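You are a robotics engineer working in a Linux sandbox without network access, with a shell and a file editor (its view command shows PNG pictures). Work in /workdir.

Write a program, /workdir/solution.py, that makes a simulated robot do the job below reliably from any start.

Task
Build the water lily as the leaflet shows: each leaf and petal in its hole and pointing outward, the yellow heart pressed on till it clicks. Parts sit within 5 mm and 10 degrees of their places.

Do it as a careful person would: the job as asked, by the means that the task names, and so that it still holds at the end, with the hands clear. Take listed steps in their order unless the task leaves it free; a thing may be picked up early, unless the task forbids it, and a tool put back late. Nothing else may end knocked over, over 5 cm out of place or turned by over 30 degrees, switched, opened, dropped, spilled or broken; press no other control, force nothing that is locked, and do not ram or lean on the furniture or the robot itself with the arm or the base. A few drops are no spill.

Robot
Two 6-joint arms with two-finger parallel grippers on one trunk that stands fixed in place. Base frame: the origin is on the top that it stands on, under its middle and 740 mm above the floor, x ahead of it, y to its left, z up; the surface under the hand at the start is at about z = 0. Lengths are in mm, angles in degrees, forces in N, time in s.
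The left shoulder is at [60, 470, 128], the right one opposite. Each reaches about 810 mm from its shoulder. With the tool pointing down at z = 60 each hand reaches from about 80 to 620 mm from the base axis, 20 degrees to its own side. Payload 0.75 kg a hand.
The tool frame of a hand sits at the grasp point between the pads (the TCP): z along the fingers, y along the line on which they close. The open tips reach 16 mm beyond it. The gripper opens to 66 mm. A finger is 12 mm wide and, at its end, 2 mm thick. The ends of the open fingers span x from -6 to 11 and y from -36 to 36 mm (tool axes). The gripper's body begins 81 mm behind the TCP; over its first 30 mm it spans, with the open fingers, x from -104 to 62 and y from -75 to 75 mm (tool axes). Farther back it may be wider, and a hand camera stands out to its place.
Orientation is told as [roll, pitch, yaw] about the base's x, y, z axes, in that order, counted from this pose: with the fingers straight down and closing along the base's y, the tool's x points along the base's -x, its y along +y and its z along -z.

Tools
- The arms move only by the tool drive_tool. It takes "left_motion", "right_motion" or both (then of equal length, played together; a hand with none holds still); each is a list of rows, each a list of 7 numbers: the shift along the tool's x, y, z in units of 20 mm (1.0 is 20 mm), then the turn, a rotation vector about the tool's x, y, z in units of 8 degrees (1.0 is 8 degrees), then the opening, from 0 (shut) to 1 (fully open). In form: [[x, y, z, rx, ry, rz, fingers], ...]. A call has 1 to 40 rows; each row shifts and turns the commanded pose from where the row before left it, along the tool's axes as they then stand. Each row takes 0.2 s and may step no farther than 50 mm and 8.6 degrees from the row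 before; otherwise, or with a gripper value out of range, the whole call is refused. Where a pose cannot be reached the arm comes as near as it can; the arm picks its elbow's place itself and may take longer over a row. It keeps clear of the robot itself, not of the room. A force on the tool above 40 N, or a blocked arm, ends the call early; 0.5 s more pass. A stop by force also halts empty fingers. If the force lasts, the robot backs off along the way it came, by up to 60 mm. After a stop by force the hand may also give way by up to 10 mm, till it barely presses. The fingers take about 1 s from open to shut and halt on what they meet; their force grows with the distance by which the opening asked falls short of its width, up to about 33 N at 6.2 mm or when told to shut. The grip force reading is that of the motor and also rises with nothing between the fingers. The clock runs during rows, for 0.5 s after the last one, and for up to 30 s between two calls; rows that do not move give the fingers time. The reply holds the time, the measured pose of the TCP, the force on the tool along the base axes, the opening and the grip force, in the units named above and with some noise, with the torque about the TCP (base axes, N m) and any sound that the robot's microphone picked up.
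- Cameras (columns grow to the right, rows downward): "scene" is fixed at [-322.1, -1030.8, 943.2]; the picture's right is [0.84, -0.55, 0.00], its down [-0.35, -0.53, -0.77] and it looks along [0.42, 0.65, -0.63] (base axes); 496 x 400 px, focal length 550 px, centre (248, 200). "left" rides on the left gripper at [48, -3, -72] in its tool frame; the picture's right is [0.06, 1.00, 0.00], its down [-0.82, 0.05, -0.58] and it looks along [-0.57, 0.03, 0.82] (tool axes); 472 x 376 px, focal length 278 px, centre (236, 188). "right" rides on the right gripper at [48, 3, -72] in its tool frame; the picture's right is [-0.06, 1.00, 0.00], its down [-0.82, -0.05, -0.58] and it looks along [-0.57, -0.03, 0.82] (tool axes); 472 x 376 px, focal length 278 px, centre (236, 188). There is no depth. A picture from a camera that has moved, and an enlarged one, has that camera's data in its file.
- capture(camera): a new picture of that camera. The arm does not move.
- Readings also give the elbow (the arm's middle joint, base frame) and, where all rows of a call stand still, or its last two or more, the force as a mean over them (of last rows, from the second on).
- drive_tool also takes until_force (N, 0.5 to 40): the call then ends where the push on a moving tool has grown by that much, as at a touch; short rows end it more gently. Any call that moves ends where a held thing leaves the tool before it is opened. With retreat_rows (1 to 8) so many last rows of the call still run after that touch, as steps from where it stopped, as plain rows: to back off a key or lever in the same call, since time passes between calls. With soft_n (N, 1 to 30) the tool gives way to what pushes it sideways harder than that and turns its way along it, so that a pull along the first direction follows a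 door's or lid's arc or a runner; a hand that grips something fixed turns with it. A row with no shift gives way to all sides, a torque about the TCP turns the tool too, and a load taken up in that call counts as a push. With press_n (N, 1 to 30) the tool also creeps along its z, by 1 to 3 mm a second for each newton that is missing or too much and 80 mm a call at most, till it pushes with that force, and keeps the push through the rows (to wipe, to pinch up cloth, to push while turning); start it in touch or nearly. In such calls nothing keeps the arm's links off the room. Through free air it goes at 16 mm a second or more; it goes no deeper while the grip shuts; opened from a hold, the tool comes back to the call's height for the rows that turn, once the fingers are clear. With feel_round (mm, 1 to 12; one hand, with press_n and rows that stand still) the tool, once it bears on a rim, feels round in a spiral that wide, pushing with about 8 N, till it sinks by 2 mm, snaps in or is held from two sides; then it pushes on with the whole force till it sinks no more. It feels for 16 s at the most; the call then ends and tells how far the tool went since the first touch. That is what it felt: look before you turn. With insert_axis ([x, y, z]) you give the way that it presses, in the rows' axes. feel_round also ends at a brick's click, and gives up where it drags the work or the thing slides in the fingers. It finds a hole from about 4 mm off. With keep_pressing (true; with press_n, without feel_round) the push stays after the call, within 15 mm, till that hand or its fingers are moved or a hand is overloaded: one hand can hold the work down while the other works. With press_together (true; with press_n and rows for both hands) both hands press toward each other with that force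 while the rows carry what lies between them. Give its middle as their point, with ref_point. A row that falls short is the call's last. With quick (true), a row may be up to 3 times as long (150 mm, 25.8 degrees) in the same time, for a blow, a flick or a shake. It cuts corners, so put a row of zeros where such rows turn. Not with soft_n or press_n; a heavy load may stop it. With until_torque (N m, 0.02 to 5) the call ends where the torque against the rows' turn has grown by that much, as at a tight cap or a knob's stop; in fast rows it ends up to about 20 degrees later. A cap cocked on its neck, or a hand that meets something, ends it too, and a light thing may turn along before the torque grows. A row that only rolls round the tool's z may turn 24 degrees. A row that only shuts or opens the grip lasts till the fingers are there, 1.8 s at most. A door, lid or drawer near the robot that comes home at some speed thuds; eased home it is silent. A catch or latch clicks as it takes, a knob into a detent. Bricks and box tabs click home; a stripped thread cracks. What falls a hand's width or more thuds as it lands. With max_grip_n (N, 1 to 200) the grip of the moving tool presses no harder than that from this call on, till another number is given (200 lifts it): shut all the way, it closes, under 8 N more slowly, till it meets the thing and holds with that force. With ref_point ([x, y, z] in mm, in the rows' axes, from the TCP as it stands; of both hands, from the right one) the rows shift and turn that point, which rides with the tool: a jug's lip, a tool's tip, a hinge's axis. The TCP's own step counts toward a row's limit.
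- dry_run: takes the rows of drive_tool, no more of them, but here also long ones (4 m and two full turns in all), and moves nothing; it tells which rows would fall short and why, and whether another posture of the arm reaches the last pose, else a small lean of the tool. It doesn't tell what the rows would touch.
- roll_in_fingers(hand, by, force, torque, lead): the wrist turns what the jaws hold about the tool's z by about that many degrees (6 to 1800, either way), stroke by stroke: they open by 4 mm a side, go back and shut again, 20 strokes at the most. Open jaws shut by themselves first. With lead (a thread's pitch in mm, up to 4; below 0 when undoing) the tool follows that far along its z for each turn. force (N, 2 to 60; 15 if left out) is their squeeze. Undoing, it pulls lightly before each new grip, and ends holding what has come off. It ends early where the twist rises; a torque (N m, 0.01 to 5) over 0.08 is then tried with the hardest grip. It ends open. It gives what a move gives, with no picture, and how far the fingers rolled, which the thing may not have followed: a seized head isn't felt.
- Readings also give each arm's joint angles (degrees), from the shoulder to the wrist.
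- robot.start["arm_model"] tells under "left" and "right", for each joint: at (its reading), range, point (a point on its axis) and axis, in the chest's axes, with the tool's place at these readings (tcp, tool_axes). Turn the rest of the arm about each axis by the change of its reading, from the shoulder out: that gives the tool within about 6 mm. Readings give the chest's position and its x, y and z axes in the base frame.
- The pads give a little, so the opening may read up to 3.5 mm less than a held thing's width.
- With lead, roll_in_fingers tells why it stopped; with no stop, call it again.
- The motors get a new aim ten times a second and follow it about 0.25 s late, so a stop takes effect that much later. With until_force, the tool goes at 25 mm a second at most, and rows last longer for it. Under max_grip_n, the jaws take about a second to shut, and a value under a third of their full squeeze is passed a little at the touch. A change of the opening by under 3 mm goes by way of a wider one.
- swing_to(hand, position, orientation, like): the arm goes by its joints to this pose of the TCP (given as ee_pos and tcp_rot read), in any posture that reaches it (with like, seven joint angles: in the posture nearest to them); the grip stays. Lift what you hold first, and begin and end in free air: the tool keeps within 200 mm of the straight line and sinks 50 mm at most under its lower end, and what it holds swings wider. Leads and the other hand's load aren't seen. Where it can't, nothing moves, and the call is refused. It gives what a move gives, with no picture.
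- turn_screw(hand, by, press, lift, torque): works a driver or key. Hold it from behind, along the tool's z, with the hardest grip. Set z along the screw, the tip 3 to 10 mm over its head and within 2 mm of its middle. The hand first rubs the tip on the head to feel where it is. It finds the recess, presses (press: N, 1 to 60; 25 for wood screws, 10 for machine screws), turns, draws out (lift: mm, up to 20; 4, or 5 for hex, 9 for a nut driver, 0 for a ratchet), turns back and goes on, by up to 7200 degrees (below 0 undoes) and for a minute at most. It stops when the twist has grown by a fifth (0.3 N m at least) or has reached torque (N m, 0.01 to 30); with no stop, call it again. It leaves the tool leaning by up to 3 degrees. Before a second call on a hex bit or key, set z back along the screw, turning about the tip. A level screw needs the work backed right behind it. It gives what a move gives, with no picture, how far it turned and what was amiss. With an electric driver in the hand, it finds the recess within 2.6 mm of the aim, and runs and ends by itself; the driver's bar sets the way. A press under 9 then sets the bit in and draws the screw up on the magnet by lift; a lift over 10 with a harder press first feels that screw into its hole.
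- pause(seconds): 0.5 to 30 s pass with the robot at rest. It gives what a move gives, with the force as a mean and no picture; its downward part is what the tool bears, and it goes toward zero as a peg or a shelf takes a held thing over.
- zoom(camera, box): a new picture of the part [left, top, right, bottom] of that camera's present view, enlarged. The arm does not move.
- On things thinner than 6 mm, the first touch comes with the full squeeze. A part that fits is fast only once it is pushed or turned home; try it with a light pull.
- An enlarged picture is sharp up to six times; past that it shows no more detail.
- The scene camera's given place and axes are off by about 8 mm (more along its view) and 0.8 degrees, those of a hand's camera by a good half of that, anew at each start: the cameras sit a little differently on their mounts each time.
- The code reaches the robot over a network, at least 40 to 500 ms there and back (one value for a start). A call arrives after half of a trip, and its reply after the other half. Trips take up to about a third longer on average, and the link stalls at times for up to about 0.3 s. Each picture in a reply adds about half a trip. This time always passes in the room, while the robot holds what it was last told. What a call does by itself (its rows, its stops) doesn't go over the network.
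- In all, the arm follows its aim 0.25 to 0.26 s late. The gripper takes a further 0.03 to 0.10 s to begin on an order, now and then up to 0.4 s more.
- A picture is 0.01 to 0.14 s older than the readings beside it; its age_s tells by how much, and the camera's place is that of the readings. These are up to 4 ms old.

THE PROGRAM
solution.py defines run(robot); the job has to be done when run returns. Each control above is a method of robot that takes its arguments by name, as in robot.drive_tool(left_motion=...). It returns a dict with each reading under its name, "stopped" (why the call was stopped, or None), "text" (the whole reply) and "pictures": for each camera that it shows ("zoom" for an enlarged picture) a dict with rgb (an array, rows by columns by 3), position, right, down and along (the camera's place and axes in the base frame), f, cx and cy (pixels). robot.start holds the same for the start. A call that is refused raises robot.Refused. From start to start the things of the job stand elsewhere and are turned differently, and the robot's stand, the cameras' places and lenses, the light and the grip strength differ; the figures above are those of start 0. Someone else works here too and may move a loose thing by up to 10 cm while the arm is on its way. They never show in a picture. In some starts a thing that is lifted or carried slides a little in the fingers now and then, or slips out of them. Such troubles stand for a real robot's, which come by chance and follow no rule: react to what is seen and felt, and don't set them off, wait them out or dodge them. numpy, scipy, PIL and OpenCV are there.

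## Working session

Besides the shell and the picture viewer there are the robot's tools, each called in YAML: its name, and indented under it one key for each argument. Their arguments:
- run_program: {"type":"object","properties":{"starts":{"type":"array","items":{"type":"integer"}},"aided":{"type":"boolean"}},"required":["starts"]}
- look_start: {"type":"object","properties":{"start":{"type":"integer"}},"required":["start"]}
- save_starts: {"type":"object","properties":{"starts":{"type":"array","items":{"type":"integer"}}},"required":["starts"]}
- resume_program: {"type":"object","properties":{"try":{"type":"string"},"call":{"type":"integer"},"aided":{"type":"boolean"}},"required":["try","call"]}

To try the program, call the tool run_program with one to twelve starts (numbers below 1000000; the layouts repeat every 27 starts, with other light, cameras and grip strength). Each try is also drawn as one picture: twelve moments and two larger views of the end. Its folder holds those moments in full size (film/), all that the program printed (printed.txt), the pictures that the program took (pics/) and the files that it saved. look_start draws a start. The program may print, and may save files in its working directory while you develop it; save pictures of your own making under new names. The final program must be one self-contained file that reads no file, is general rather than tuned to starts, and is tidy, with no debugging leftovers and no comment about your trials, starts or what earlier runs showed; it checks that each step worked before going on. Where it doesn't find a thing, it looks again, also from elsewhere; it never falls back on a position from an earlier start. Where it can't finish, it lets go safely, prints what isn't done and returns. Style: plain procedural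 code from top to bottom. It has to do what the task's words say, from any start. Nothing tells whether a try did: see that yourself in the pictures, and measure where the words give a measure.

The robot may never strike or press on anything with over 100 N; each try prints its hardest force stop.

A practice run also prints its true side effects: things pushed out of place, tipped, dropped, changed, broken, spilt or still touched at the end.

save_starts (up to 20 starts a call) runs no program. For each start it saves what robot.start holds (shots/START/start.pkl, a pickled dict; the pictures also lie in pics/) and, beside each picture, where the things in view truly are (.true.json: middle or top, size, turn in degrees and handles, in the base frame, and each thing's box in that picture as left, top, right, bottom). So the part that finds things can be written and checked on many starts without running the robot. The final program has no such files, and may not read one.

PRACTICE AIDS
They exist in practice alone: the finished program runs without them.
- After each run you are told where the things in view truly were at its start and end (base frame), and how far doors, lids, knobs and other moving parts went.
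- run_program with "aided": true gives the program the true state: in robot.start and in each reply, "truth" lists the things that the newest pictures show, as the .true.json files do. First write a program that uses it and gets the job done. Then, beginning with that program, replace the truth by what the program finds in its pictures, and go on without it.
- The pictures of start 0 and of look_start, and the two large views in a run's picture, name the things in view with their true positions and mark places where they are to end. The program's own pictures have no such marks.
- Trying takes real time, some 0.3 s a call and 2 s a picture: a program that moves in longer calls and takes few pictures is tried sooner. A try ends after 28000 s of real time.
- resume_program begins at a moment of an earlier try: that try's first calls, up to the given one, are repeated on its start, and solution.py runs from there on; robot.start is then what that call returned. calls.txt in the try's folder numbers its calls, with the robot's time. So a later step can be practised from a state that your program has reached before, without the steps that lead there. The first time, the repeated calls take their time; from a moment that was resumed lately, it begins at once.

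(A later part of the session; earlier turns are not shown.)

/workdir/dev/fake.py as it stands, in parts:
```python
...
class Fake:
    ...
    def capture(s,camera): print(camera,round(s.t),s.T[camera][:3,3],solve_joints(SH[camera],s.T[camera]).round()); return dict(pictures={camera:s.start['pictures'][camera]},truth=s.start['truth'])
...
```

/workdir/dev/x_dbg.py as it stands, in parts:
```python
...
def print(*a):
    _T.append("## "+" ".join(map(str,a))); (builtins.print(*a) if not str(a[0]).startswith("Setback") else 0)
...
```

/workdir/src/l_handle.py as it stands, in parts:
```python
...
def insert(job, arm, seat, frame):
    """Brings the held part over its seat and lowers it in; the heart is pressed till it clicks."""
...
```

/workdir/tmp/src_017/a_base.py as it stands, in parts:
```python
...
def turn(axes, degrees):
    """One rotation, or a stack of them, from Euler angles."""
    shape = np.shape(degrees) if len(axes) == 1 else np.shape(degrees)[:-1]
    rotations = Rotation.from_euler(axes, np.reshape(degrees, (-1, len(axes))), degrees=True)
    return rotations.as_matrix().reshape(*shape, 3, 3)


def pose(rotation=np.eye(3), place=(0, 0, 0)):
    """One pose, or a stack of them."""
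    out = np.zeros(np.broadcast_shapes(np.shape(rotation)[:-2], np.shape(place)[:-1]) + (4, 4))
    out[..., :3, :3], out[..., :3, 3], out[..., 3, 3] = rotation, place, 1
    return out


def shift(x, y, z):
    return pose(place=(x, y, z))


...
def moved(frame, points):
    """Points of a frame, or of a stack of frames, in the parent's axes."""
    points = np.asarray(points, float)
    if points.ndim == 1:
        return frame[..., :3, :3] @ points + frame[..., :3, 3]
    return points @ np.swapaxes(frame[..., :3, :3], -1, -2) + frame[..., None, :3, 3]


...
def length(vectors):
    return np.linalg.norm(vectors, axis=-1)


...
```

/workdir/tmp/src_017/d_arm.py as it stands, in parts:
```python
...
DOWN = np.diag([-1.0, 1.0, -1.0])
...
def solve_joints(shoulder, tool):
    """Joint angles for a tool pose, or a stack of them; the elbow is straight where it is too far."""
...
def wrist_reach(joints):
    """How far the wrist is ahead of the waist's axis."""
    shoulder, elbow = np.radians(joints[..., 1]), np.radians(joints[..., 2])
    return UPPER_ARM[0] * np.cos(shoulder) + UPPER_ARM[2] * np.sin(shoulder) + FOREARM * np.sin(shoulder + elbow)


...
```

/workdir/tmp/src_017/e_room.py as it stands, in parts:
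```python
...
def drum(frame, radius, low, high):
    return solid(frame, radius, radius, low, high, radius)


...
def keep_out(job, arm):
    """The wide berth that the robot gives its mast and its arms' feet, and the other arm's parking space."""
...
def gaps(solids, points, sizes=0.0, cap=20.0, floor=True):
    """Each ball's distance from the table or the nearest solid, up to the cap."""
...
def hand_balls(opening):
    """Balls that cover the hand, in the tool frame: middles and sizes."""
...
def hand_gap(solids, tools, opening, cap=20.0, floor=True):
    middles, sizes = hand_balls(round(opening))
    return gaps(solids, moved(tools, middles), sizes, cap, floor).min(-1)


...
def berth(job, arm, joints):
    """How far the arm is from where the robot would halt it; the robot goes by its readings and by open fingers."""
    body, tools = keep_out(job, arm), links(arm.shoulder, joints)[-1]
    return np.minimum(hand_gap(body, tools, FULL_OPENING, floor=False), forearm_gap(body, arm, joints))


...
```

```bash
cd /workdir; sed -n 1010,1400p solution.py
```

```text
                    for start in starts)


def sight_fixture(job, view, names, guess, yaws, reach):
    """Searches a view for one of these fixtures and notes it. Tells whether one was found."""
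    view, fits = without_loose(job, view), {}
    for name in names:
        edges = fixture_edges(job, name)
        fits[name] = search_fixture(view, edges, guess, yaws, reach)
        if name == "pad" and np.ptp(yaws) > 72:
            fifths = fits[name].pose @ pose(turn("z", range(0, 360, 72)))
            fits[name] = max((fit_edges([view], frame, edges, (1, 1, 0.5)) for frame in fifths),
                             key=lambda fit: (fit.share - 0.5) * fit.amount)
    name = max(names, key=lambda name: fits[name].share)
    if fits[name].share < 0.68 - 0.005 * len(job.filled) or fits[name].amount < 50:
        return False
    note_sighting(job, name, view, fits[name])
    return True


def calibrate(job):
    """Lets each arm see the pad and the nearest board from several postures."""
    for arm in sorted(job.arms, key=lambda arm: -arm.joints[1]):
        board = min(job.marks, key=lambda name: (name == "pad", length(job.fixtures[name][:3, 3] - arm.shoulder)))
        for name, roll, side in ((board, -120, 0), ("pad", -100, 90), ("pad", 0, 200),
                                 (board, 10, 120), (board, 120, 240), ("pad", 110, 300)):
            if look_at(job, [arm], job.fixtures[name][:3, 3], 220, turn("ZY", [side, 22]) @ UP, roll=roll):
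                view = snap(job, arm)
                for yaws, reach in ((range(-8, 9, 4), 70), (ANY_YAW, 110)):
                    if sight_fixture(job, view, [name], job.fixtures[name], yaws, reach):
                        break


# ---------------------------------------------------------------- surveying the table

TABLE_CORE = Record(near=-40, far=560, right=-570, left=595)  # What is table before its edges are seen.


def colours(view):
    """Which pixels show wood, something grey, or the colour of each kind of part."""
    if not view.colours:
        logs, glare = np.log(view.rgb + 10), view.rgb[..., 0] > 235
        red, yellow = np.moveaxis(logs[..., :2] - logs[..., 1:] - view.arm.cast * ~glare[..., None], -1, 0)
        size = int(48 * view.f / max(view.camera[2, 3], 100))
        lighter = cv2.morphologyEx(logs, cv2.MORPH_TOPHAT, np.ones((size, size)))
        cream = (yellow - 2.2 * red > 0.12) & (yellow > 0.18) & ~glare
        white = (red < 0.1) & (yellow < 0.17) & (lighter[..., 2] > 0.12) & (glare | (lighter[..., 1] > 0.2))
        pale = (red > -0.035) & (yellow < 0.65) & (yellow > -0.08) & (view.rgb[..., 1] > 90)
        view.colours.update({
            "wood": (yellow > 0.15) & (glare | (red + yellow > 0.36)) & (red < 0.4),
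            "grey": (abs(red) < 0.16) & (yellow < 0.08 + 0.5 * red) & (view.rgb[..., 1] > 60),
            "leaf": (red < -0.13) & (yellow - red > 0.25),
            "large petal": (red > 0.15) & (yellow < -0.08),
            "small petal": (cream | white) & pale,
            "heart": (yellow > 0.5) & (yellow > 1.8 * red + 0.3) & (red > -0.1)})
    return view.colours


def seen_share(views, colour, points):
    """The share of the views that show this colour at each point, and how many have it in sight."""
    hits, count = np.zeros(points.shape[:-1]), np.zeros(points.shape[:-1])
    for view in views:
        pixel = pixels(view, points)
        seen = in_sight(view, pixel) & (length(points - view.camera[:3, 3]) < 560)
        col, row = np.rint(pixel[seen]).astype(int).T
        hits[seen] += colours(view)[colour][row, col]
        count += seen
    return hits / np.maximum(count, 1), count


def table_cells(size, z):
    xs, ys = np.arange(-160, 760, size), np.arange(-900, 900, size)
    return grid(xs, ys, [z]).reshape(len(xs), len(ys), 3)


def peak(cells, values):
    return cells[np.unravel_index(values.argmax(), values.shape)]


def on_table(job, points, margin=0.0):
    low, high = np.array([[job.table.near, job.table.right], [job.table.far, job.table.left]])
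    return ((points[..., :2] > low + margin) & (points[..., :2] < high - margin)).all(-1)


def survey(job, middle=(300, 0), half=(360, 900)):
    """Takes pictures from above till they cover this part of the table, from another height each time."""
    cells, views, distance = table_cells(20, 0), [], 350 - 13 * job.effort % 100
    wanted = (abs(cells[..., :2] - middle) < half).all(-1) & on_table(job, cells, -90 if job.table is TABLE_CORE else 0)
    for arm in job.arms:
        wanted &= length(cells[..., :2] - arm.shoulder[:2]) > 115
    for arm in sorted(job.arms, key=lambda arm: arm.joints[1], reverse=True):
        unseen = wanted & (cells[..., 1] * arm.shoulder[1] >= 0)
        while cv2.blur(unseen * 1.0, (3, 3)).max() > 0.6:
            target = peak(cells, cv2.GaussianBlur(unseen * 1.0, (0, 0), 4) * unseen)
            unseen &= length(cells - target) > 50
            if look_at(job, [arm], target, distance):
                views.append(snap(job, arm))
                unseen &= seen_share(views[-1:], "wood", cells)[1] == 0
    return views


def measure_table(job, views):
    """Finds the table's edges; walls may rise behind the far one and the left one."""
    cells = table_cells(10, 0)
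    share, count = seen_share(views, "wood", cells)
    votes = (share - 0.3) * (count > 0)
    xs, ys = cells[:, 0, 0], cells[0, :, 1]
    along_y = np.cumsum(votes[(xs > 180) & (xs < 550)].sum(0)) - 1e-6 * ys
    along_x = np.cumsum(votes[:, along_y.argmin():along_y.argmax()].sum(1)) - 1e-6 * xs
    job.table = Record(near=min(xs[along_x.argmin()], TABLE_CORE.near),
                       far=max(xs[along_x.argmax()], TABLE_CORE.far),
                       right=min(ys[along_y.argmin()], TABLE_CORE.right),
                       left=max(ys[along_y.argmax()], TABLE_CORE.left))


def leaflet_border(margin):
    """Points along the leaflet's sides and lower edge, so far outside them."""
    (high, wide), steps = LEAFLET_HALF, np.linspace(-0.95, 0.95, 10)
    sides = moved(LEAFLET_FACE, grid((steps - 1) * high / 2, (-wide - margin, wide + margin), [0]))
    return np.vstack([sides, grid([-max(margin, margin / 2)], steps * wide, [max(-margin, 0)])])


def find_leaflet(job, views):
    """Finds the place where the leaflet's lower edge and sides part the wood from the paper."""
    best = np.array([job.table.far - 170, 0, 0])
    for spans, sizes in (((110, 500, 15), (11, 20, 5)), ((12, 24, 4), (3, 4, 1))):
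        places = best + grid(*(np.arange(-span, span + 1, size) for span, size in zip(spans, sizes)))
        frames = pose(turn("z", places[:, 2]), places * [1, 1, 0])
        score = 0
        for outside in (1, -1):
            share, count = seen_share(views, "wood", moved(frames, leaflet_border(8 * outside)))
            score += outside * ((share - 0.5) * (count > 0)) @ np.repeat([1, 3], [20, 10])
        best = places[score.argmax()]
    job.fixtures["leaflet"] = flat_pose(*best)


def fixture_spots(job, views, colour, size, z):
    """Where on the table this colour fills the most of a square of this size, best first."""
    cells = table_cells(10, z)
    share = seen_share(views, colour, cells)[0] * on_table(job, cells) * (cells[..., 0] < job.table.far - 70)
    filling = cv2.blur(share, (size // 10,) * 2, borderType=cv2.BORDER_CONSTANT)
    while filling.max() > 0.2:
        spot = peak(cells, filling)
        filling[length(cells - spot) < 0.9 * size] = 0
        yield spot


def find_fixtures(job, views, names, colour, size, z):
    """Looks closer at the places where the views show the colour of the pad or of the boards."""
    before = len(job.sightings)
    for spot in fixture_spots(job, views, colour, size, z):
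        names = [name for name in names if all(s.mark is not job.marks.get(name) for s in job.sightings[before:])]
        for distance in (330, 260):
            arm = names and look_at(job, job.arms, spot, distance)
            if not arm:
                break
            view = snap(job, arm)
            near = min(fixture_spots(job, [view], colour, size, z), key=lambda seen: length(seen - spot), default=spot)
            if sight_fixture(job, view, names, flat_pose(*near[:2], 0), ANY_YAW, 60):
                break
    return len(job.sightings) > before


def map_table(job):
    """Finds the pad, the boards, the leaflet and the table's edges. Gives views of the whole table."""
    views = survey(job)
    if not find_fixtures(job, views, ["pad"], "leaf", 150, 15):
        raise Setback("the pad is not to be seen")
    find_fixtures(job, views, list(SOCKETS), "grey", 230, 8)
    calibrate(job)
    for view in views:
        view.camera = tool_pose(view.arm, view.joints) @ camera_mount(view.arm)
    measure_table(job, views)
    find_leaflet(job, views)
    return views


# ---------------------------------------------------------------- finding how a part lies

@lru_cache
def aspects(kind):
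    """The part as seen from all sides, each in a frame at its middle whose z points to the eye."""
    heights = np.linspace(-0.995, 0.995, 40 if kind == "heart" else 220)
    around = np.arange(len(heights)) * (0 if kind == "heart" else 137.508)
    frames, sets = [], []
    for axes in turn("ZY", np.c_[around, np.degrees(np.arccos(heights))]):
        points, tangents, weights = part_edges(kind)(part_middle(kind) + 200 * axes[:, 2])
        some = np.linspace(0, len(points) - 1, 60).astype(int)
        frames.append(inverse(pose(axes, part_middle(kind))))
        sets.append((moved(frames[-1], points[some]), tangents[some] @ axes, weights[some]))
    return np.array(frames), *map(np.array, zip(*sets))


def part_middle(kind):
    return part_points(kind).mean(0)


def search_part(view, kind, middle, count=14):
    """The poses in which a part near this point fits the view best."""
    frames, points, tangents, weights = aspects(kind)
    spins = pose(aligning(UP, view.camera[:3, 3] - middle) @ turn("z", np.arange(0, 360, 8)), middle)[:, None]
    guesses = (spins @ frames).reshape(-1, 4, 4)
    points, tangents = moved(spins, points), tangents @ np.swapaxes(spins[..., :3, :3], -1, -2)
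    scores, shifts = slide_over(view, points.reshape(len(guesses), -1, 3), tangents.reshape(len(guesses), -1, 3),
                                np.tile(weights, (len(spins), 1)), 1.5, 26)
    guesses, chosen = pose(place=shifts) @ guesses, []
    for guess in guesses[np.argsort(-scores)[:300]]:
        if len(chosen) < count and all(np.sum(guess[:3, :3] * other[:3, :3]) < 2.9 for other in chosen):
            chosen.append(guess)
    fits = [fit_edges([view], guess, part_edges(kind), (3, 3, 2, 2, 1.5, 1, 1), slack=(6, 6, 6, 20, 20, 20))
            for guess in chosen]
    return sorted(fits, key=lambda fit: -fit.share)


def without_known(job, view, height, but=None):
    """The view without the known parts; for a look at something on top of the lily, only its edges are hidden."""
    bodies = []
    for seat in job.filled:
        points = moved(job.fixtures["pad"] @ SEATED[seat], part_points(SEATS[seat][0]))
        whole = height < points[:, 2].mean() or SEATS[seat][0] == "heart"
        bodies += [points] if whole else [points[:8]] + [points[i:i + 3] for i in range(12, len(points) - 2)]
    return without(without_loose(job, view, but), bodies)


def best_clue(job, views, kind, tried):
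    """The place where the views show most of this kind's colour that nothing known explains, or None."""
    scenery = [moved(job.fixtures["leaflet"] @ LEAFLET_FACE, grid((x, x + 50), (y, y + 70), [0]))
               for x, y in grid(*(np.arange(-half, half, size) for half, size in zip(LEAFLET_HALF, (50, 70))))]
    scenery.append(moved(job.fixtures["leaflet"], grid((0, 195), (-210, 210), [0])))  # Its stand.
    scenery.append(np.vstack([ring(42, z, 12) for z in (0, 45)]))  # The foot of the robot's mast.
    if kind == "small petal":
        scenery += [ring(100, 20, 12) + arm.shoulder * [1, 1, 0] for arm in job.arms]
    if kind == "leaf":
        scenery.append(moved(job.fixtures["pad"], np.vstack([ring(PAD_RADIUS, z, 24) for z in (0, PAD_TOP)])))
    cells = table_cells(3, 14)
    share = seen_share([without(without_known(job, view, 0), scenery, 5) for view in views], kind, cells)[0]
    share *= on_table(job, cells, 10) * np.exp(-length(cells) / 1200)
    evidence = np.sqrt(cv2.GaussianBlur(share, (0, 0), 1.3) * cv2.GaussianBlur(share, (0, 0), 3.5))
    evidence[evidence < 0.015] = 0
    for spot in job.blanks:
        evidence *= 1 - 0.8 * np.exp(-np.square(length(cells - spot) / 70))
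    for spot in tried:
        evidence[length(cells - spot) < 25] = 0
    return peak(cells, evidence) if evidence.any() else None


def open_seats(job, kind):
    return [seat for seat in range(len(SEATS)) if SEATS[seat][0] == kind and seat not in job.filled]


def in_seat(seat, frame):
    """Whether a part with this pose on the pad sits in this seat."""
    kind, home = SEATS[seat]
    off = inverse(home) @ frame
    return length(off[:3, 3]) < 3.8 and (angle(off[:3, 2], UP) if kind == "heart" else length(to_step(off)[3:])) < 8


def match_part(job, views, kinds, spot):
    """The best fit of a part near this spot, likely of the first kind; by the lily it may lie at any height."""
    fits = []
    for z in (15, 38, 60) if length(spot[:2] - job.fixtures["pad"][:2, 3]) < LILY_RADIUS else spot[2:]:
        clear, middle = [without_known(job, view, z) for view in views], on_plane(views[0], pixels(views[0], spot), z)
        fits += [amended(fit_edges(clear, guess.pose, part_edges(kind), (4, 3, 3, 2, 2, 1, 1, 0.6, 0.6)), kind=kind)
                 for kind in kinds for view in clear for guess in search_part(view, kind, middle)[:3]]
    merits = [fit.share * fit.amount / (fit.amount + 12 * len(views)) + 0.05 * (fit.kind == kinds[0]) for fit in fits]
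    return fits[np.argmax(merits)]


def second_side(view, fit, spot):
    """A direction, and how far off it to take a second look; a blade seen edge-on is next seen on its face."""
    sight = view.camera[:3, 3] - spot
    face = sight if fit.kind == "heart" else (fit.pose @ blade(fit.kind).frame)[:3, 2]
    if abs(angle(face, sight) - 90) < 20:
        return face * np.sign(face @ (view.arm.shoulder - spot)), 52
    return sight, 38


def inspect(job, kind, spot):
    """Looks at a spot from two sides for a part, likely of this kind. Tells whether it found one."""
    arm = look_at(job, job.arms, spot, 200)
    if not arm:
        return False
    views = [snap(job, arm, spot, 70)]
    fit = match_part(job, views, [kind], spot)
    spot = moved(fit.pose, part_middle(kind))
    spot = on_plane(views[0], pixels(views[0], spot), np.clip(spot[2], 10, 65))
    if fit.share < 0.42 or not look_at(job, [arm], spot, 200, *second_side(views[0], fit, spot)):
        return False
    views.append(snap(job, arm, spot, 70))
    fit = match_part(job, views, [kind], spot)
    if fit.share < 0.75:
        fit = match_part(job, views, [kind] + [other for other, *_ in STEPS if other != kind], spot)
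    if fit.share < 0.48:
        return False
    seats = [seat for seat in open_seats(job, fit.kind) if in_seat(seat, inverse(job.fixtures["pad"]) @ fit.pose)]
    height = gaps(pad_solids(job.fixtures["pad"]), moved(fit.pose, part_points(fit.kind)), cap=99).min()
    loose = not seats and fit.amount > 40 and -5 < height < 45
    job.filled.update(seats)
    if loose:
        job.parts.append(Record(kind=fit.kind, pose=fit.pose))
    return bool(seats or loose)


def missing(job, kind):
    """How many parts of a kind are neither seated nor known to lie somewhere."""
    return len(open_seats(job, kind)) - sum(part.kind == kind for part in job.parts)


def find_parts(job, views, kinds=("large petal", "leaf", "heart", "small petal"), patience=16):
    """Follows up the views' clues to the missing parts; places that showed nothing count less from then on."""
    for kind in kinds:
        tried = []
        for _ in range(missing(job, kind) + patience):
            spot = best_clue(job, views, kind, tried) if missing(job, kind) > 0 else None
            if spot is None:
                break
            tried.append(spot)
            if not inspect(job, kind, spot):
                job.blanks.append(spot)


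def find_lost(job, part):
    """Looks for a part where it was last, then round about, then on the pad if that is near."""
    spot = np.r_[moved(part.pose, part_middle(part.kind))[:2], 15]
    if missing(job, part.kind) > 0:
        inspect(job, part.kind, spot)
    if missing(job, part.kind) > 0:
        find_parts(job, survey(job, spot[:2], (150, 150)), [part.kind])
    for other in moved(job.fixtures["pad"], ring(45, PIN_TOP + 5, 6)):
        if missing(job, part.kind) > 0 and length(other - spot) < 160:
            inspect(job, part.kind, other)


# ---------------------------------------------------------------- planning a move
# A grasp is the tool's pose in the part's frame. Plans are weighed by a cost: zero for an easy,
# upright hand with room round it, endless for what cannot be done.

BITE, FINGER_ROOM, STAND_OFF, MOST_LEAN = 2.5, 9.0, 26.0, 68.0
RELAY_COST = 7.0  # For laying a part down and taking it up again.
# How far a part at rest is tilted: the way it is best seated from, and another way in which it stays put.
RESTING_TILTS = {"leaf": (20, 174), "large petal": (39, 200), "small petal": (60, 213), "heart": (0, 75)}


@lru_cache
def grasps(kind):
    """Grasps across the heart's head; else across the block's sides, the ends, the blade, the peg or the top."""
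    hand = pose(DOWN) @ shift(-FINGER_TIP[0], 0, BITE - FINGER_TIP[2])
    if kind == "heart":
        return pose(turn("ZY", grid(range(0, 360, 15), range(-180, 180, 15))), (0, 0, 26.5)) @ hand
    height, slope, outline = BLADES[kind]
    leans = np.arange(slope - 42, max(slope + 205, 225), 5)
    over_blade = max(height + (BLOCK_HIGH[1] + FINGER_ROOM / 2) * np.tan(np.radians(slope)) + BITE, 11)
    found = [pose(turn("XZ", grid(leans, (90, 270))), BLOCK_HIGH * UP / 2),
             pose(turn("ZYZ", grid(range(160, 381, 10), [90], (90, 270))), (BLOCK_HIGH - PEG_LENGTH) * UP / 2),
             blade(kind).frame @ pose(turn("XZ", grid(range(-220, 41, 10), (90, 270))), (0, max(outline)[1], 0)),
             pose(turn("YZ", grid(range(110, 251, 10), (0, 180))), -0.6 * PEG_LENGTH * UP)]
    if over_blade < BLOCK_HIGH[2]:
        found.append(pose(turn("YZ", grid(range(-80, 81, 5), (0, 180))), over_blade * UP))
    return np.concatenate(found) @ hand


def by_blade(grasp):
    return moved(grasp, FINGER_TIP)[..., 1] > 14


def by_peg(grasp):
    return moved(grasp, FINGER_TIP)[..., 2] < -2


def endwise(grasp):
    """Whether a finger is under the peg; a part let go from such a grasp tends to tumble."""
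    return abs(grasp[..., 2, 1]) > 0.5


def shakiness(kind, holds):
    """The cost of grasps that hold less well than one across the block's sides or the heart's head."""
    front_to_back = abs(holds[:, 1, 1]) > 0.7
    return (20 * endwise(holds) + 12 * by_blade(holds) + 8 * by_peg(holds) + 6 * front_to_back) * (kind != "heart")


def held_width(kind, grasp):
    if kind == "heart":
        return np.full(grasp.shape[:-2], 2 * HEART_HEAD[1][0])
    return np.select([endwise(grasp), by_blade(grasp), by_peg(grasp)],
                     [BLOCK_HIGH[2] + PEG_LENGTH, 2 * blade(kind).half[:, 0].max(), 2 * PEG_HALF], 2 * BLOCK_HIGH[0])


def reach_costs(job, arm, part, places, holds):
    """The cost of the hand being at the part, for each of its places (rows) and grasps (columns)."""
    tools = places[:, None] @ holds
    backed, lifted = tools @ shift(0, 0, -STAND_OFF), shift(0, 0, STAND_OFF) @ tools
```

```bash
cd /workdir; sed -n 1400,1750p solution.py
```

```text
    backed, lifted = tools @ shift(0, 0, -STAND_OFF), shift(0, 0, STAND_OFF) @ tools
    lean = angle(tools[..., :3, 2], -UP)
    costs = np.where(lean < MOST_LEAN, (lean / 30) ** 2, np.inf)
    for near in (backed, lifted, tools):
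        some = np.isfinite(costs)
        costs[some] += strain(arm, joints_for(arm, near[some]))
    widths, solids = held_width(part.kind, holds), obstacles(job, part)
    for width in np.unique(widths):
        some = np.isfinite(costs) & (widths == width)
        gap = np.minimum(*(hand_gap(solids, near[some], width + FINGER_ROOM, 6) for near in (tools, backed)))
        costs[some] += np.where(gap > -4, ((6 - gap) / 3) ** 3, np.inf)
    some = np.isfinite(costs)
    gap = np.minimum(*(berth(job, arm, joints_for(arm, near[some])) for near in (tools, backed)))
    costs[some] += np.interp(gap, (-20, 0, 5, 10, 14), (130, 30, 8, 1, 0), left=np.inf)
    return costs


def pick_costs(job, arm, part, places, holds):
    """The cost of taking up the part at each place with each grasp; it grows where that has been tried before."""
    tries = sum(length(places[:, None, :3, 3] - spot) < 15 for spot in job.tries)
    return reach_costs(job, arm, part, places, holds) + shakiness(part.kind, holds) + 8 * tries + 0.7 * parked(arm)


def seating(job, arm, part, holds):
    """The open seats for a part, their poses on the pad, and the cost of each with each grasp."""
    spins = pose(turn("z", range(0, 360, 20) if part.kind == "heart" else [0]))
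    free = open_seats(job, part.kind)
    seats, frames = np.repeat(free, len(spins)), np.concatenate([SEATS[seat][1] @ spins for seat in free])
    places = job.fixtures["pad"] @ frames
    loose = [piece for other in job.parts if other is not part for piece in part_solids(other.kind, other.pose)]
    covered = gaps(loose, moved(places, part_points(part.kind))).min(-1) < 1
    costs = reach_costs(job, arm, part, places, holds) + 30 * covered[:, None]
    if part.kind == "heart":
        foot_unseen = 2 * (angle((holds @ arm.mount)[:, :3, 3], UP) < 17)
    else:
        foot_unseen = 0.7 * (holds[:, 1, 0] > 0)
    costs = np.where(shakiness(part.kind, holds) > 0, np.inf, costs + foot_unseen)
    return Record(seats=seats, frames=frames, costs=costs)


def awkwardness(kind):
    """For each grasp, the cost of the tipping that is left to a part when a leaning hand lays it down."""
    upright = turn("x", RESTING_TILTS[kind][0]) @ UP
    return (np.maximum(angle(-grasps(kind)[:, :3, 2], upright) - 45, 0) / 12) ** 2


def onward_costs(job, part, places):
    """The cost of taking up the part at each of these places, all of one tilt, and of going on from there."""
    holds, costs = grasps(part.kind), np.inf
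    lean = angle((places[0] @ holds)[:, :3, 2], -UP)
    for arm in job.arms:
        after = np.minimum(seating(job, arm, part, holds).costs.min(0), 5 * RELAY_COST + awkwardness(part.kind))
        best = np.argsort(np.where(lean < 56, after + shakiness(part.kind, holds) + (lean / 30) ** 2, np.inf))[:16]
        costs = np.minimum(costs, (pick_costs(job, arm, part, places, holds[best]) + after[best]).min(1))
    return costs


def resting_places(job, part, tilt):
    """Poses in which the part could lie on free table at this tilt, and the cost of going on from there."""
    solids = obstacles(job, part) + [drum(job.fixtures["pad"], LILY_RADIUS - 15, 0, PIN_TOP)]
    spots = table_cells(25, 0).reshape(-1, 3)
    spots = spots[on_table(job, spots, 130) & (spots[:, 0] > 100) & (spots[:, 0] < TABLE_CORE.far - 110)]
    room = gaps(solids, spots + 5 * UP, cap=70, floor=False)
    order = np.argsort(abs(spots[:, 1]) / 10 - room)
    spots = np.vstack([spots[order[:40]], spots[order[40:][room[order[40:]] > 50][::5]]])
    lying = pose(turn("x", -tilt)) @ shift(*-part_middle(part.kind) / 2)
    places = set_down(part, (pose(turn("z", range(0, 360, 30)), spots[:, None]) @ lying).reshape(-1, 4, 4), 0)
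    room = gaps(solids, moved(places, part_points(part.kind)), cap=30, floor=False).min(-1)
    return Record(places=places, costs=onward_costs(job, part, places) + ((30 - room) / 12) ** 3)


def set_down(part, places, drop):
    """The poses moved up or down till the part is this far over the table."""
    lowest = moved(places, part_points(part.kind))[..., 2].min(-1)
    return pose(place=(drop - lowest)[..., None] * UP) @ places


def laying_down(job, arm, part, grasp, rests):
    """Where best to let go of a part, so that it lies, or tips over, into one of these resting places."""
    upward = -(rests.places @ grasp)[:, :3, 2]
    axes, lean, plans = unit(np.cross(upward, UP)), angle(upward[0], UP), []
    for tip, drop in grid(np.arange(0, min(lean, 72) + 1, 8), (0, 8, 16)):
        costs = rests.costs + (tip / 12) ** 2 + (drop / 7) ** 2
        some = costs + ((lean - tip) / 30) ** 2 < cheapest(plans).cost
        if some.any() and lean - tip < MOST_LEAN:
            tipped = Rotation.from_rotvec(axes[some] * tip, degrees=True).as_matrix() @ rests.places[some, :3, :3]
            tipped = set_down(part, pose(tipped, rests.places[some, :3, 3]), drop + 1)
            costs = costs[some] + reach_costs(job, arm, part, tipped, grasp[None])[:, 0]
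            plans.append(Record(cost=costs.min(), pose=tipped[costs.argmin()]))
    return cheapest(plans)


def plan_relay(job, part, picks):
    """The best way to lay a part down after one of these picks; in the other resting pose only if need be."""
    plans = []
    for tilt in RESTING_TILTS[part.kind]:
        if picks and cheapest(plans).cost > 2 * RELAY_COST:
            rests = resting_places(job, part, tilt)
            for pick in picks:
                laying = laying_down(job, pick.arm, part, pick.grasp, rests)
                plans.append(amended(pick, cost=pick.cost + RELAY_COST + laying.cost, laying=laying))
    return cheapest(plans)


def plan_pick(job, parts):
    """Chooses part, arm and grasp: straight to a seat if that is easy, else by way of the table."""
    picks, plans = [], []
    for arm in job.arms:
        for part in parts:
            holds = grasps(part.kind)
            costs = pick_costs(job, arm, part, part.pose[None], holds)[0]
            whole = costs + seating(job, arm, part, holds).costs.min(0)
            plans.append(Record(cost=whole.min(), arm=arm, part=part, grasp=holds[whole.argmin()]))
            handy = {costs.argmin(), *np.argsort(costs + awkwardness(part.kind))[:6]}
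            picks += [Record(cost=costs[i], arm=arm, part=part, grasp=holds[i]) for i in handy if np.isfinite(costs[i])]
    if cheapest(plans).cost > cheapest(picks).cost + RELAY_COST:
        part = cheapest(picks).part
        plans.append(plan_relay(job, part, [pick for pick in picks if pick.part is part]))
    return cheapest(plans)


def in_the_way(job, kind):
    """The loose parts that would be covered, or hard to grasp, once all of this kind are seated."""
    shade = moved(job.fixtures["pad"] @ [SEATED[seat] for seat in open_seats(job, kind)], part_points(kind))
    found = []
    for part in job.parts:
        points = part_points(part.kind)
        room = length(moved(part.pose, points)[:, None, :2] - shade.reshape(-1, 3)[:, :2]).min(1)
        if open_seats(job, part.kind) and (room < np.where(length(points[:, :2]) < 10, 16, 4)).any():
            found.append(part)
    return found


def way_out(job, arm):
    """The shift along the table after which the held part can be lifted past what lies over it."""
    part, solids = arm.held, obstacles(job, arm.held)
    ways = np.vstack([np.zeros(3)] + [ring(far, 3, 12) for far in (15, 30, 45)])
    path = np.concatenate([np.linspace(0 * ways, ways, 6), ways + np.arange(5, 60, 5)[:, None, None] * UP])
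    tools = pose(place=path) @ tool_pose(arm)
    room = gaps(solids, moved(tools @ arm.grasp, part_points(part.kind)), cap=1, floor=False)
    rubbing = (room[0] - room.min(0)).sum(1) - 10 * hand_gap(solids, tools, arm.opening, 2).min(0)
    joints = joints_for(arm, tools[5])
    ease = np.minimum(3 * berth(job, arm, joints), 30) - strain(arm, joints)
    return ways[np.argmin(rubbing + length(ways) / 3 - ease)]


# ---------------------------------------------------------------- picking up and putting down

def forget(job, part):
    """Marks a part as one that has to be looked for."""
    job.parts = [other for other in job.parts if other is not part]
    job.lost.append(part)


def check_part(job, arm, part, reach, slack):
    """Updates a loose part's pose from a new picture."""
    middle = moved(part.pose, part_middle(part.kind))
    view = without_known(job, snap(job, arm, middle, 55), middle[2], part)
    fit = refit(view, part.pose, part_edges(part.kind), reach, slack)
    if fit.share < 0.42:
        forget(job, part)
        raise Setback(f"a {part.kind} is not seen where it was")
    part.pose = fit.pose


def check_hold(job, arm):
    """Measures how the part sits in the fingers, in which it may have slid. Gives the view."""
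    part, tool = arm.held, tool_pose(arm)
    part.pose = tool @ arm.grasp
    if not holding(arm):
        raise Setback(f"a {part.kind} is not in the fingers")
    view, pivot = snap(job, arm), tool @ shift(*FINGER_TIP)
    kept = refit(view, part.pose, part_edges(part.kind), 4, (0.6, 0.6, 0.6, *(0.7 + abs(arm.grasp[1, :3]))))
    slid = best_fit(refit(view, guess, part_edges(part.kind), 8, (3, 3, 3, *(1.5 + 5 * abs(arm.grasp[1, :3]))))
                    for guess in pivot @ pose(turn("y", (0, -10, 10, -22, 22))) @ inverse(pivot) @ part.pose)
    fit = slid if slid.share > kept.share + 0.06 else kept
    if fit.share > 0.5:
        part.pose, arm.grasp = fit.pose, inverse(tool) @ fit.pose
    else:
        arm.fumbled = True
    return view


def holding(arm):
    return bool(arm.held) and -4.5 < arm.opening - held_width(arm.held.kind, inverse(arm.grasp)) < 5


def pick_up(job, arm, part, grasp):
    """Takes up a part, looking at it twice on the way down."""
    job.tries.append(part.pose[:3, 3])
    take_turn(job, arm)
    arm.grip, back = FULL_OPENING, grasp @ shift(0, 0, -STAND_OFF)
    above, middle = reared(arm, joints_for(arm, part.pose @ back)), moved(part.pose, part_middle(part.kind))
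    in_view = angle(moved(inverse(tool_pose(arm, above) @ camera_mount(arm)), middle), UP) < 26
    if in_view or not look_at(job, [arm], middle, 170, roll=above[5]):
        travel(job, arm, above)
    anchor(job, arm)
    check_part(job, arm, part, 10, (2, 2, 2, 1.5, 1.5, 1.5))
    arm.grip = held_width(part.kind, grasp) + 2 * FINGER_ROOM
    travel(job, arm, joints_for(arm, part.pose @ back))
    check_part(job, arm, part, 5, (1, 1, 1, 1, 1, 1))
    set_grip(job, arm, held_width(part.kind, grasp) + FINGER_ROOM)
    go_straight(job, arm, part.pose @ grasp, stride=6)
    settle(job, arm, part.pose @ grasp, FINGER_TIP, (0.9, 0.9, 1.0))
    miss = inverse(tool_pose(arm)) @ part.pose @ grasp
    if length(moved(miss, FINGER_TIP) - FINGER_TIP) > 3.5:
        raise Setback(f"the fingers did not get round a {part.kind}")
    set_grip(job, arm, 0)
    arm.held, arm.grasp = part, shift(*miss[:3, 3] * [1, 0, 1]) @ inverse(grasp)
    arm.fumbled, arm.taken_at = False, tool_pose(arm)
    if not holding(arm):
        raise Setback(f"the fingers missed a {part.kind}")
    for way in (way_out(job, arm), STAND_OFF * UP):
        if way.any():
            go_straight(job, arm, shift(*way) @ tool_pose(arm), stride=8)


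def let_go(job, arm):
    """Opens the fingers a little and takes the hand up and away."""
    if arm.held:
        part, arm.held = arm.held, None
        part.pose = tool_pose(arm) @ arm.grasp
        forget(job, part)
        set_grip(job, arm, max(held_width(part.kind, inverse(arm.grasp)), arm.opening) + FINGER_ROOM)
    if arm_gap([BLANKET], arm, arm.joints) < 0:
        go_straight(job, arm, tool_pose(arm) @ shift(0, 0, -STAND_OFF), stride=8)
        travel(job, arm, reared(arm, arm.joints))


def lay_down(job, arm, tool):
    """Lets go of the held part at this pose of the tool. The next time, another place will be tried."""
    travel(job, arm, joints_for(arm, shift(0, 0, STAND_OFF) @ tool))
    go_straight(job, arm, tool, stride=6)
    arm.mishaps.append(arm.joints)
    let_go(job, arm)


def put_back(job, arm):
    lay_down(job, arm, shift(0, 0, 3) @ arm.taken_at)


# ---------------------------------------------------------------- seating a part

def check_pad(job, view, pad):
    """The pad's pose in a view from close by; None if it is not where it was."""
    view = without_loose(job, view)
    fit = refit(view, pad, pad_edges(job.filled), 6, (2, 2, 1, 0.3, 0.3, 0.7))
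    return pad if fit.amount < 8 else fit.pose if fit.share > 0.42 else None


def find_pad(job):
    """Finds the pad again with an empty hand."""
    arm = look_at(job, job.arms, job.fixtures["pad"][:3, 3], 280)
    if not (arm and sight_fixture(job, snap(job, arm), ["pad"], job.fixtures["pad"], ANY_YAW, 110)
            or find_fixtures(job, survey(job), ["pad"], "leaf", 150, 15)):
        raise Setback("the pad is not to be seen")


def insert(job, arm, seat, frame):
    """Brings the held part over its seat and lowers it in; the heart is pressed till it clicks."""
    part, heart = arm.held, arm.held.kind == "heart"
    depth, foot = (PIN_TOP - TIER_TOP, np.zeros(3)) if heart else (PEG_LENGTH, -PEG_LENGTH * UP)
    travel(job, arm, reared(arm, joints_for(arm, shift(0, 0, 30) @ job.fixtures["pad"] @ frame @ inverse(arm.grasp))))
    pad = check_pad(job, check_hold(job, arm), job.fixtures["pad"])
    inward = unit(arm.shoulder * [1, 1, 0] - job.fixtures["pad"][:3, 3])  # The soft arm slides outward as it presses.
    for offset in 0.6 * inward + np.vstack([np.zeros(3), 0.7 * inward, ring(1.6, 0, 4)]):
        if pad is not None and not arm.fumbled:
            go_straight(job, arm, shift(0, 0, depth + 6) @ pad @ frame @ inverse(arm.grasp), stride=8)
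            pad = check_pad(job, check_hold(job, arm), pad)
        if pad is None:
            arm.mishaps.append(arm.joints)
            return find_pad(job)
        if arm.fumbled:
            break
        home, point = shift(*offset) @ pad @ frame @ inverse(arm.grasp), moved(arm.grasp, foot)
        settle(job, arm, shift(0, 0, depth + 2.5) @ home, point, (0.45, 0.45, 1.2))
        job.checked, job.clicked = False, job.clicked and not heart
        for aim in (depth - 4, -1, -7, -16) if heart else (depth - 4, -1, -7):
            go_straight(job, arm, shift(0, 0, aim) @ home, stride=2.5)
            height = moved(tool_pose(arm), point)[2] - moved(home, point)[2]
            on_rim = aim < 0 and height > depth - 3
            if on_rim or (job.clicked if heart else height < 3):
                break
        if (job.clicked or height < 4) if heart else height < 7.5:
            if aim < -1:
                follow(job, arm, arm.joints[None])
            let_go(job, arm)
            job.lost.pop()
            job.filled.add(seat)
            return check_seats(job, [seat])
        if height > depth + 2:
            break
    arm.fumbled = True
    raise Setback(f"a {part.kind} did not go into its place")


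def press_heart(job):
    """Presses with shut fingers on a heart that sits on its pin but has not clicked."""
    find_pad(job)
    top = moved(job.fixtures["pad"] @ SEATED[-1], HEART_HEAD[-1][1] * UP)
    arm = look_at(job, job.arms, top, 190)
    if arm:
        tool = pose(turn("z", heading(top - arm.shoulder)) @ DOWN, top) @ shift(*-FINGER_TIP)
        arm.grip = 0
        travel(job, arm, joints_for(arm, shift(0, 0, STAND_OFF) @ tool))
        go_straight(job, arm, shift(0, 0, 7) @ tool, stride=6)
        settle(job, arm, shift(0, 0, 7) @ tool, FINGER_TIP, (1, 1, 2))
        for aim in (-7, -14, -22):
            if not job.clicked:
                go_straight(job, arm, shift(0, 0, aim) @ tool, stride=2.5)
        let_go(job, arm)
    if not job.clicked:
        raise Setback("the heart did not click")


def covers_a_hole(job, seat):
    """Whether the part in this seat hangs over an empty hole, so that it has to come off again."""
    points = moved(SEATED[seat], part_points(SEATS[seat][0]))[:, :2]
    return any(length(points - SEATED[other][:2, 3]).min() < 9 for other in range(seat) if other not in job.filled)


def check_seats(job, seats):
    """Looks whether the parts, above all these, sit in their places; one that is not seen there counts as lost."""
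    for _ in range(2):
        middle = moved(job.fixtures["pad"], np.mean([SEATED[seat][:3, 3] for seat in seats], 0) / 2)
        arm = look_at(job, job.arms, middle, 190 + 4 * len(seats))
        if arm:
            view = without_loose(job, snap(job, arm))
            pad = refit(view, job.fixtures["pad"], pad_edges(job.filled), 12, (5, 5, 5, 2, 2, 4))
            if pad.share > 0.55:
                break
        find_pad(job)
    else:
        raise Setback("the lily is not to be seen well")
    note_sighting(job, "pad", view, pad)
    for seat in sorted(job.filled):
        kind = SEATS[seat][0]
        others = [moved(pad.pose @ SEATED[other], part_points(SEATS[other][0])) for other in job.filled
                  if other > seat and SEATS[other][0] != kind]
        fit = refit(without(view, others, 0.5), pad.pose @ SEATED[seat], seated_edges(kind),
                    3, (0.5, 0.5, 3, 1.5, 1.5, 1.5))
        sits = fit.share > (0.5 if seat in seats else 0.25) and in_seat(seat, inverse(pad.pose) @ fit.pose)
        if fit.amount > 12 and not sits and not (kind == "heart" and job.clicked):
            job.filled.remove(seat)
            forget(job, Record(kind=kind, pose=fit.pose))
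        elif covers_a_hole(job, seat):
            job.filled.remove(seat)
            job.parts.append(Record(kind=kind, pose=fit.pose))


def deliver(job, arm, wanted):
```

```bash
cd /workdir; grep -n swing_to runs/019_start3007/calls.txt | awk '{printf "%s@%s ", $1, $2}'; echo; cat runs/019_start3007/pics/006_right.json
```

```text
1:1@1.2 2:2@2.1 140:140@397.2 165:165@447.4 193:193@508.6 216:216@568.2 243:243@617.4 272:272@670.8 299:299@727.7 324:324@779.2 353:353@838.5 373:373@901.8 389:389@939.9 390:390@940.7 441:441@1082.8 442:442@1083.7 444:444@1088.5 467:467@1133.8 495:495@1194.7 516:516@1244.0 544:544@1306.2 565:565@1356.7 591:591@1410.8 613:613@1460.8 639:639@1521.7 667:667@1586.8 693:693@1640.2 
{"position": [389.3, -273.8, 342.6], "right": [0.8661, 0.4997, -0.011], "down": [0.4998, -0.8661, 0.0095], "along": [-0.0049, -0.0137, -0.9999], "f": 278.1, "cx": 236.0, "cy": 188.0, "age_s": 0.028}
```

```bash
cd /workdir; sed -n 368,396p runs/019_start3007/calls.txt; ls runs/019_start3007/pics | grep -E "^3(7|8|9)" | grep json | while read f; do echo $f $(cut -c1-160 runs/019_start3007/pics/$f); done; cat dev/mont.py
```

```text
368 877.1 s drive_tool
369 877.2 s zoom
370 881.4 s drive_tool
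371 881.5 s zoom
372 900.9 s drive_tool
373 901.8 s swing_to
374 901.9 s zoom
375 904.7 s drive_tool
376 904.9 s zoom
377 906.4 s drive_tool
378 908.9 s drive_tool
379 910.3 s drive_tool
380 912.6 s drive_tool
381 914.9 s drive_tool
382 915.0 s capture
383 928.0 s drive_tool
384 930.2 s drive_tool
385 931.7 s drive_tool
386 933.7 s drive_tool
387 936.2 s drive_tool
388 939.0 s drive_tool
389 939.9 s swing_to
390 940.7 s swing_to
391 949.0 s drive_tool
392 949.1 s capture
393 955.3 s drive_tool
394 955.4 s capture
395 960.2 s drive_tool
396 960.3 s capture
370_zoom.json {"position": [477.6, 393.3, 194.3], "right": [-0.6697, 0.74, 0.0614], "down": [0.7426, 0.6679, 0.0498], "along": [-0.0041, 0.0789, -0.9969], "f": 615.1, "cx": 2
372_zoom.json {"position": [482.2, 393.8, 145.3], "right": [-0.655, 0.7421, 0.1425], "down": [0.746, 0.665, -0.0342], "along": [-0.1202, 0.0839, -0.9892], "f": 452.7, "cx": 2
381_left.json {"position": [463.4, 389.2, 204.9], "right": [-0.6716, 0.7392, 0.0498], "down": [0.7409, 0.6692, 0.0572], "along": [0.0089, 0.0754, -0.9972], "f": 278.1, "cx":
383_left.json {"position": [358.2, 172.8, 174.8], "right": [0.6711, 0.7381, -0.0683], "down": [0.4971, -0.3798, 0.7801], "along": [0.5499, -0.5575, -0.6219], "f": 278.1, "cx"
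385_left.json {"position": [357.8, 173.3, 121.2], "right": [0.6729, 0.7368, -0.0652], "down": [0.5442, -0.4334, 0.7184], "along": [0.501, -0.519, -0.6926], "f": 278.1, "cx":
397_left.json {"position": [379.6, 156.5, 196.0], "right": [0.8807, -0.4728, -0.0283], "down": [-0.4714, -0.8807, 0.0453], "along": [-0.0463, -0.0265, -0.9986], "f": 278.1, "
import sys,cv2,numpy as np,os
def mont(files,out,cols=3,scale=1.0,label=True):
    ims=[]
    for f in files:
        im=cv2.imread(f) if isinstance(f,str) else f.copy()
        im=cv2.resize(im,(int(472*scale),int(376*scale)),interpolation=cv2.INTER_AREA if scale<1 else cv2.INTER_CUBIC)
        if label and isinstance(f,str): cv2.putText(im,os.path.basename(f)[:-4],(3,14),0,0.45,(255,255,0),1)
        ims.append(im)
    while len(ims)%cols: ims.append(np.zeros_like(ims[0]))
    cv2.imwrite(out,np.vstack([np.hstack(ims[i:i+cols]) for i in range(0,len(ims),cols)]))
if __name__=="__main__":
    mont(sys.argv[4:],sys.argv[1],int(sys.argv[2]),float(sys.argv[3]))
```

```bash
cd /workdir; cat > solution.py <<'E'
import cv2
def run(robot):
    print(robot.start["text"])
    for cam in ("scene","left"):
        cv2.imwrite(f"blocked_{cam}.png", robot.capture(camera=cam)["pictures"][cam]["rgb"][...,::-1])
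E
```

```text
(no output)
```

resume_program:
  try: "019_start3007"
  call: 388

```text
start 3007: the program ran to its end; ended at 939 s after 2 calls; force stops 0; side effects: none; picture: runs/020_start3007/film.png
truly, at the start (base frame, mm): lily pad middle [364.0, 159.0, 23.0], turned 151.0 degrees; lily leaf middle [177.0, -47.0, 5.0], turned 17.0 degrees; lily leaf middle [214.0, -371.0, 5.0], turned 107.0 degrees; lily leaf middle [304.0, -93.0, 13.0], turned -109.0 degrees; large petal middle [457.0, 402.0, 8.0], turned -53.0 degrees; large petal middle [317.0, 611.0, 3.0], turned -54.0 degrees; large petal middle [458.0, 496.0, 8.0], turned -65.0 degrees; large petal middle [197.0, 184.0, 3.0], turned -161.0 degrees; large petal middle [219.0, 362.0, 17.0], turned 91.0 degrees; small petal middle [207.0, -203.0, 4.0], turned -166.0 degrees; small petal middle [220.0, 53.0, 4.0], turned -176.0 degrees; small petal middle [443.0, -317.0, 4.0], turned -175.0 degrees; small petal middle [466.0, -76.0, 9.0], turned -80.0 degrees; small petal middle [290.0, -276.0, 8.0], turned 28.0 degrees; lily heart middle [189.0, 290.0, 18.0], turned 124.0 degrees; leaf board middle [345.0, -145.0, 12.0], turned -90.0 degrees
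truly, at the end (base frame, mm): lily pad middle [363.0, 161.0, 23.0], turned 151.0 degrees; lily leaf middle [409.0, 242.0, 20.0], turned -29.0 degrees; lily leaf middle [374.0, 68.0, 20.0], turned -173.0 degrees; lily leaf middle [278.0, 122.0, 20.0], turned 115.0 degrees; large petal middle [414.0, 105.0, 28.0], turned -137.0 degrees; large petal middle [289.0, 175.0, 28.0], turned 79.0 degrees; large petal middle [326.0, 95.0, 28.0], turned 151.0 degrees; large petal middle [354.0, 235.0, 28.0], turned 7.0 degrees; large petal middle [194.0, 629.0, 3.0], turned -28.0 degrees; small petal middle [207.0, -203.0, 4.0], turned -166.0 degrees; small petal middle [220.0, 53.0, 4.0], turned -176.0 degrees; small petal middle [443.0, -317.0, 4.0], turned -175.0 degrees; small petal middle [466.0, -76.0, 9.0], turned -80.0 degrees; small petal middle [290.0, -276.0, 8.0], turned 28.0 degrees; lily heart middle [189.0, 290.0, 18.0], turned 124.0 degrees; petal board middle [354.0, 410.0, 12.0], turned -89.0 degrees
time_s: 939.0
left_ee_pos: [153.9, 586.9, 96.5]
left_tcp_rot: [-7.5, -19.0, -35.7]
left_wrist_force: [-0.6, 0.7, 0.4]
left_wrist_torque: [0.02, 0.07, -0.02]
left_opening: 66.3
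left_gripper_force: 0.0
left_joint angles: [-72.1, -26.7, 0.0, 144.3, 16.0, 76.3, -114.8]
left_elbow: [34.5, 392.3, 421.6]
right_ee_pos: [226.6, -470.8, 257.8]
right_tcp_rot: [0.0, -20.3, -0.1]
right_wrist_force: [-0.2, 1.2, 0.4]
right_wrist_torque: [0.03, -0.01, 0.0]
right_opening: 66.1
right_gripper_force: 0.1
right_joint angles: [-0.4, -50.1, 0.0, 124.8, 0.2, 85.0, -0.3]
right_elbow: [-132.2, -470.7, 361.6]
left joints allow a turn about the tool's z of: [60.0, -290.0]
chest position: [0.2, -0.0, 128.0]
chest axes: [[1.0, 0.0, 0.0], [0.0, 1.0, 0.0], [0.0, 0.0, 1.0]]
stops so far: 1
stopped in row 11 (left hand): the arm was blocked (arm near the robot's body); the commanded pose is now the measured one
```

```bash
cd /workdir; cp dev/clean_019.py solution.py; ls -d runs/02*; d=$(ls -d runs/02* | tail -1); ls $d; python dev/mont.py /tmp/b.png 2 1.4 $d/blocked_scene.png $d/blocked_left.png
```

```text
runs/020_start3007
blocked_left.png
blocked_scene.png
calls.txt
film
film.png
pics
printed.txt
solution.py
```

View /tmp/b.png

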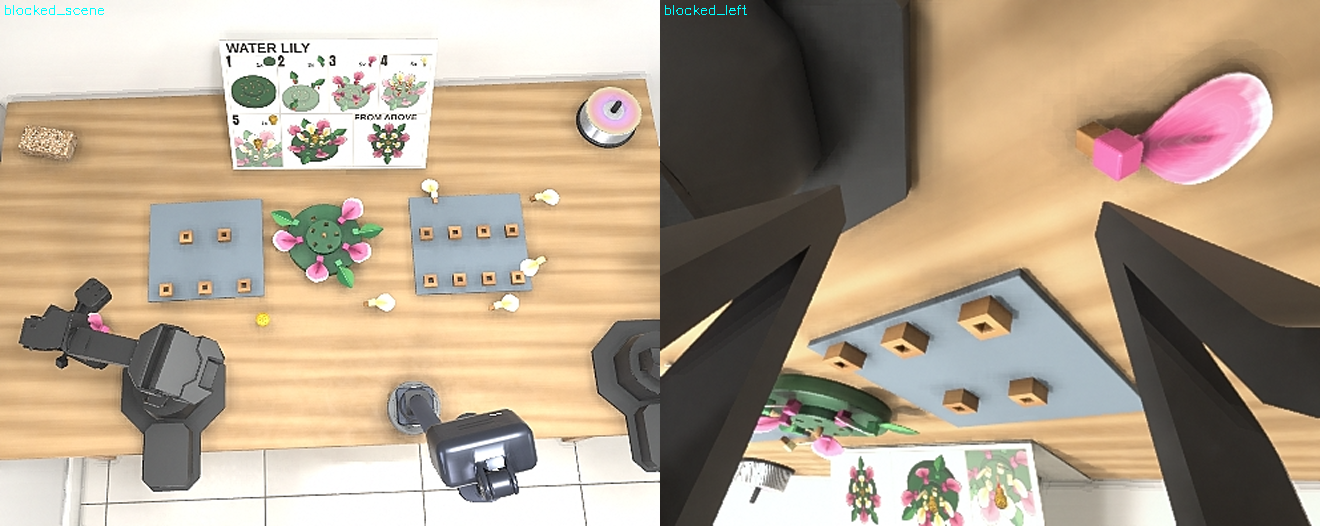

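```bash
cd /workdir; cat > /tmp/q.py <<'E'
import sys; sys.path.insert(0,'/workdir')
from solution import *
sh=np.array([60,470,128.])
tool=pose(turn("xyz",[-7.5,-19,-35.7])@DOWN,[153.9,586.9,96.5])
j=solve_joints(sh,tool); print(j)
arms=[Record(name=n,shoulder=np.array(s,float),errors=np.zeros(18)) for n,s in (("left",sh),("right",sh*[1,-1,1]))]
job=Record(arms=arms)
print("berth",berth(job,arms[0],j), "wrist reach", wrist_reach(j))
foot=shift(60,470,0)
real=[drum(foot, 106, 0, 22), drum(foot, 68, 0, 160)]
print("gap to modelled real foot",hand_gap(real,tool,66,cap=60,floor=False))
m,s=hand_balls(66); g=gaps(keep_out(job,arms[0]),moved(tool,m),s,60,False); 
for i in np.argsort(g)[:6]: print(m[i],moved(tool,m[i]).round(),g[i].round(1), length(moved(tool,m[i])[:2]-sh[:2]).round())
E
python /tmp/q.py; ls runs/019_start3007/pics | grep -E "^3(7|8|9)" | tr '\n' ' '; grep -h "blocked" runs/01[0-8]*/trace.txt | cut -c1-170
```

```text
[ 72.10240531 -26.61544596 144.23726311 -15.97797651  76.2861444
 114.77280071]
berth 5.2316931524578 wrist reach 184.64778881460015
gap to modelled real foot 13.398703449864612
[ 13.91401152 -45.87332054  -9.        ] [113. 561. 106.] 5.2 106.0
[  2.53666027 -42.7293666   -2.        ] [125. 556. 103.] 7.1 108.0
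[ 12.54357006 -42.7293666   -2.        ] [118. 561. 100.] 7.2 108.0
[ -7.47024952 -42.7293666   -2.        ] [133. 550. 106.] 7.8 108.0
[  1.93205374 -45.87332054  -9.        ] [123. 555. 110.] 9.1 105.0
[ 11.36890595 -40.03454894   4.        ] [121. 561.  94.] 9.2 110.0
370_zoom.json 370_zoom.png 372_zoom.json 372_zoom.png 381_left.json 381_left.png 383_left.json 383_left.png 385_left.json 385_left.png 397_left.json 397_left.png ## Setback: the left arm stopped in row 6 (left hand): the arm was blocked (arm near the robot's body); the commanded pose is now the measured one.
## Setback: the left arm stopped in row 17 (left hand): the arm was blocked (upper arm on something outside); the commanded pose is now the measured one.
## Setback: the left arm stopped in row 10 (left hand): the arm was blocked (arm near the robot's body); the commanded pose is now the measured one.
```

```bash
cd /workdir; cmp solution.py runs/019_start3001/solution.py && echo same; ls runs/019_start3008/film; for s in 3003 3008 3009 3012; do f=($(ls runs/019_start$s/film/*.png)); L="$L ${f[0]} ${f[11]}"; done; python dev/mont.py /tmp/c.png 4 0.85 $L
```

```text
same
00_0s.png
01_44s.png
02_94s.png
03_154s.png
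04_237s.png
05_337s.png
06_428s.png
07_592s.png
08_824s.png
09_1022s.png
10_1202s.png
11_1385s.png
```

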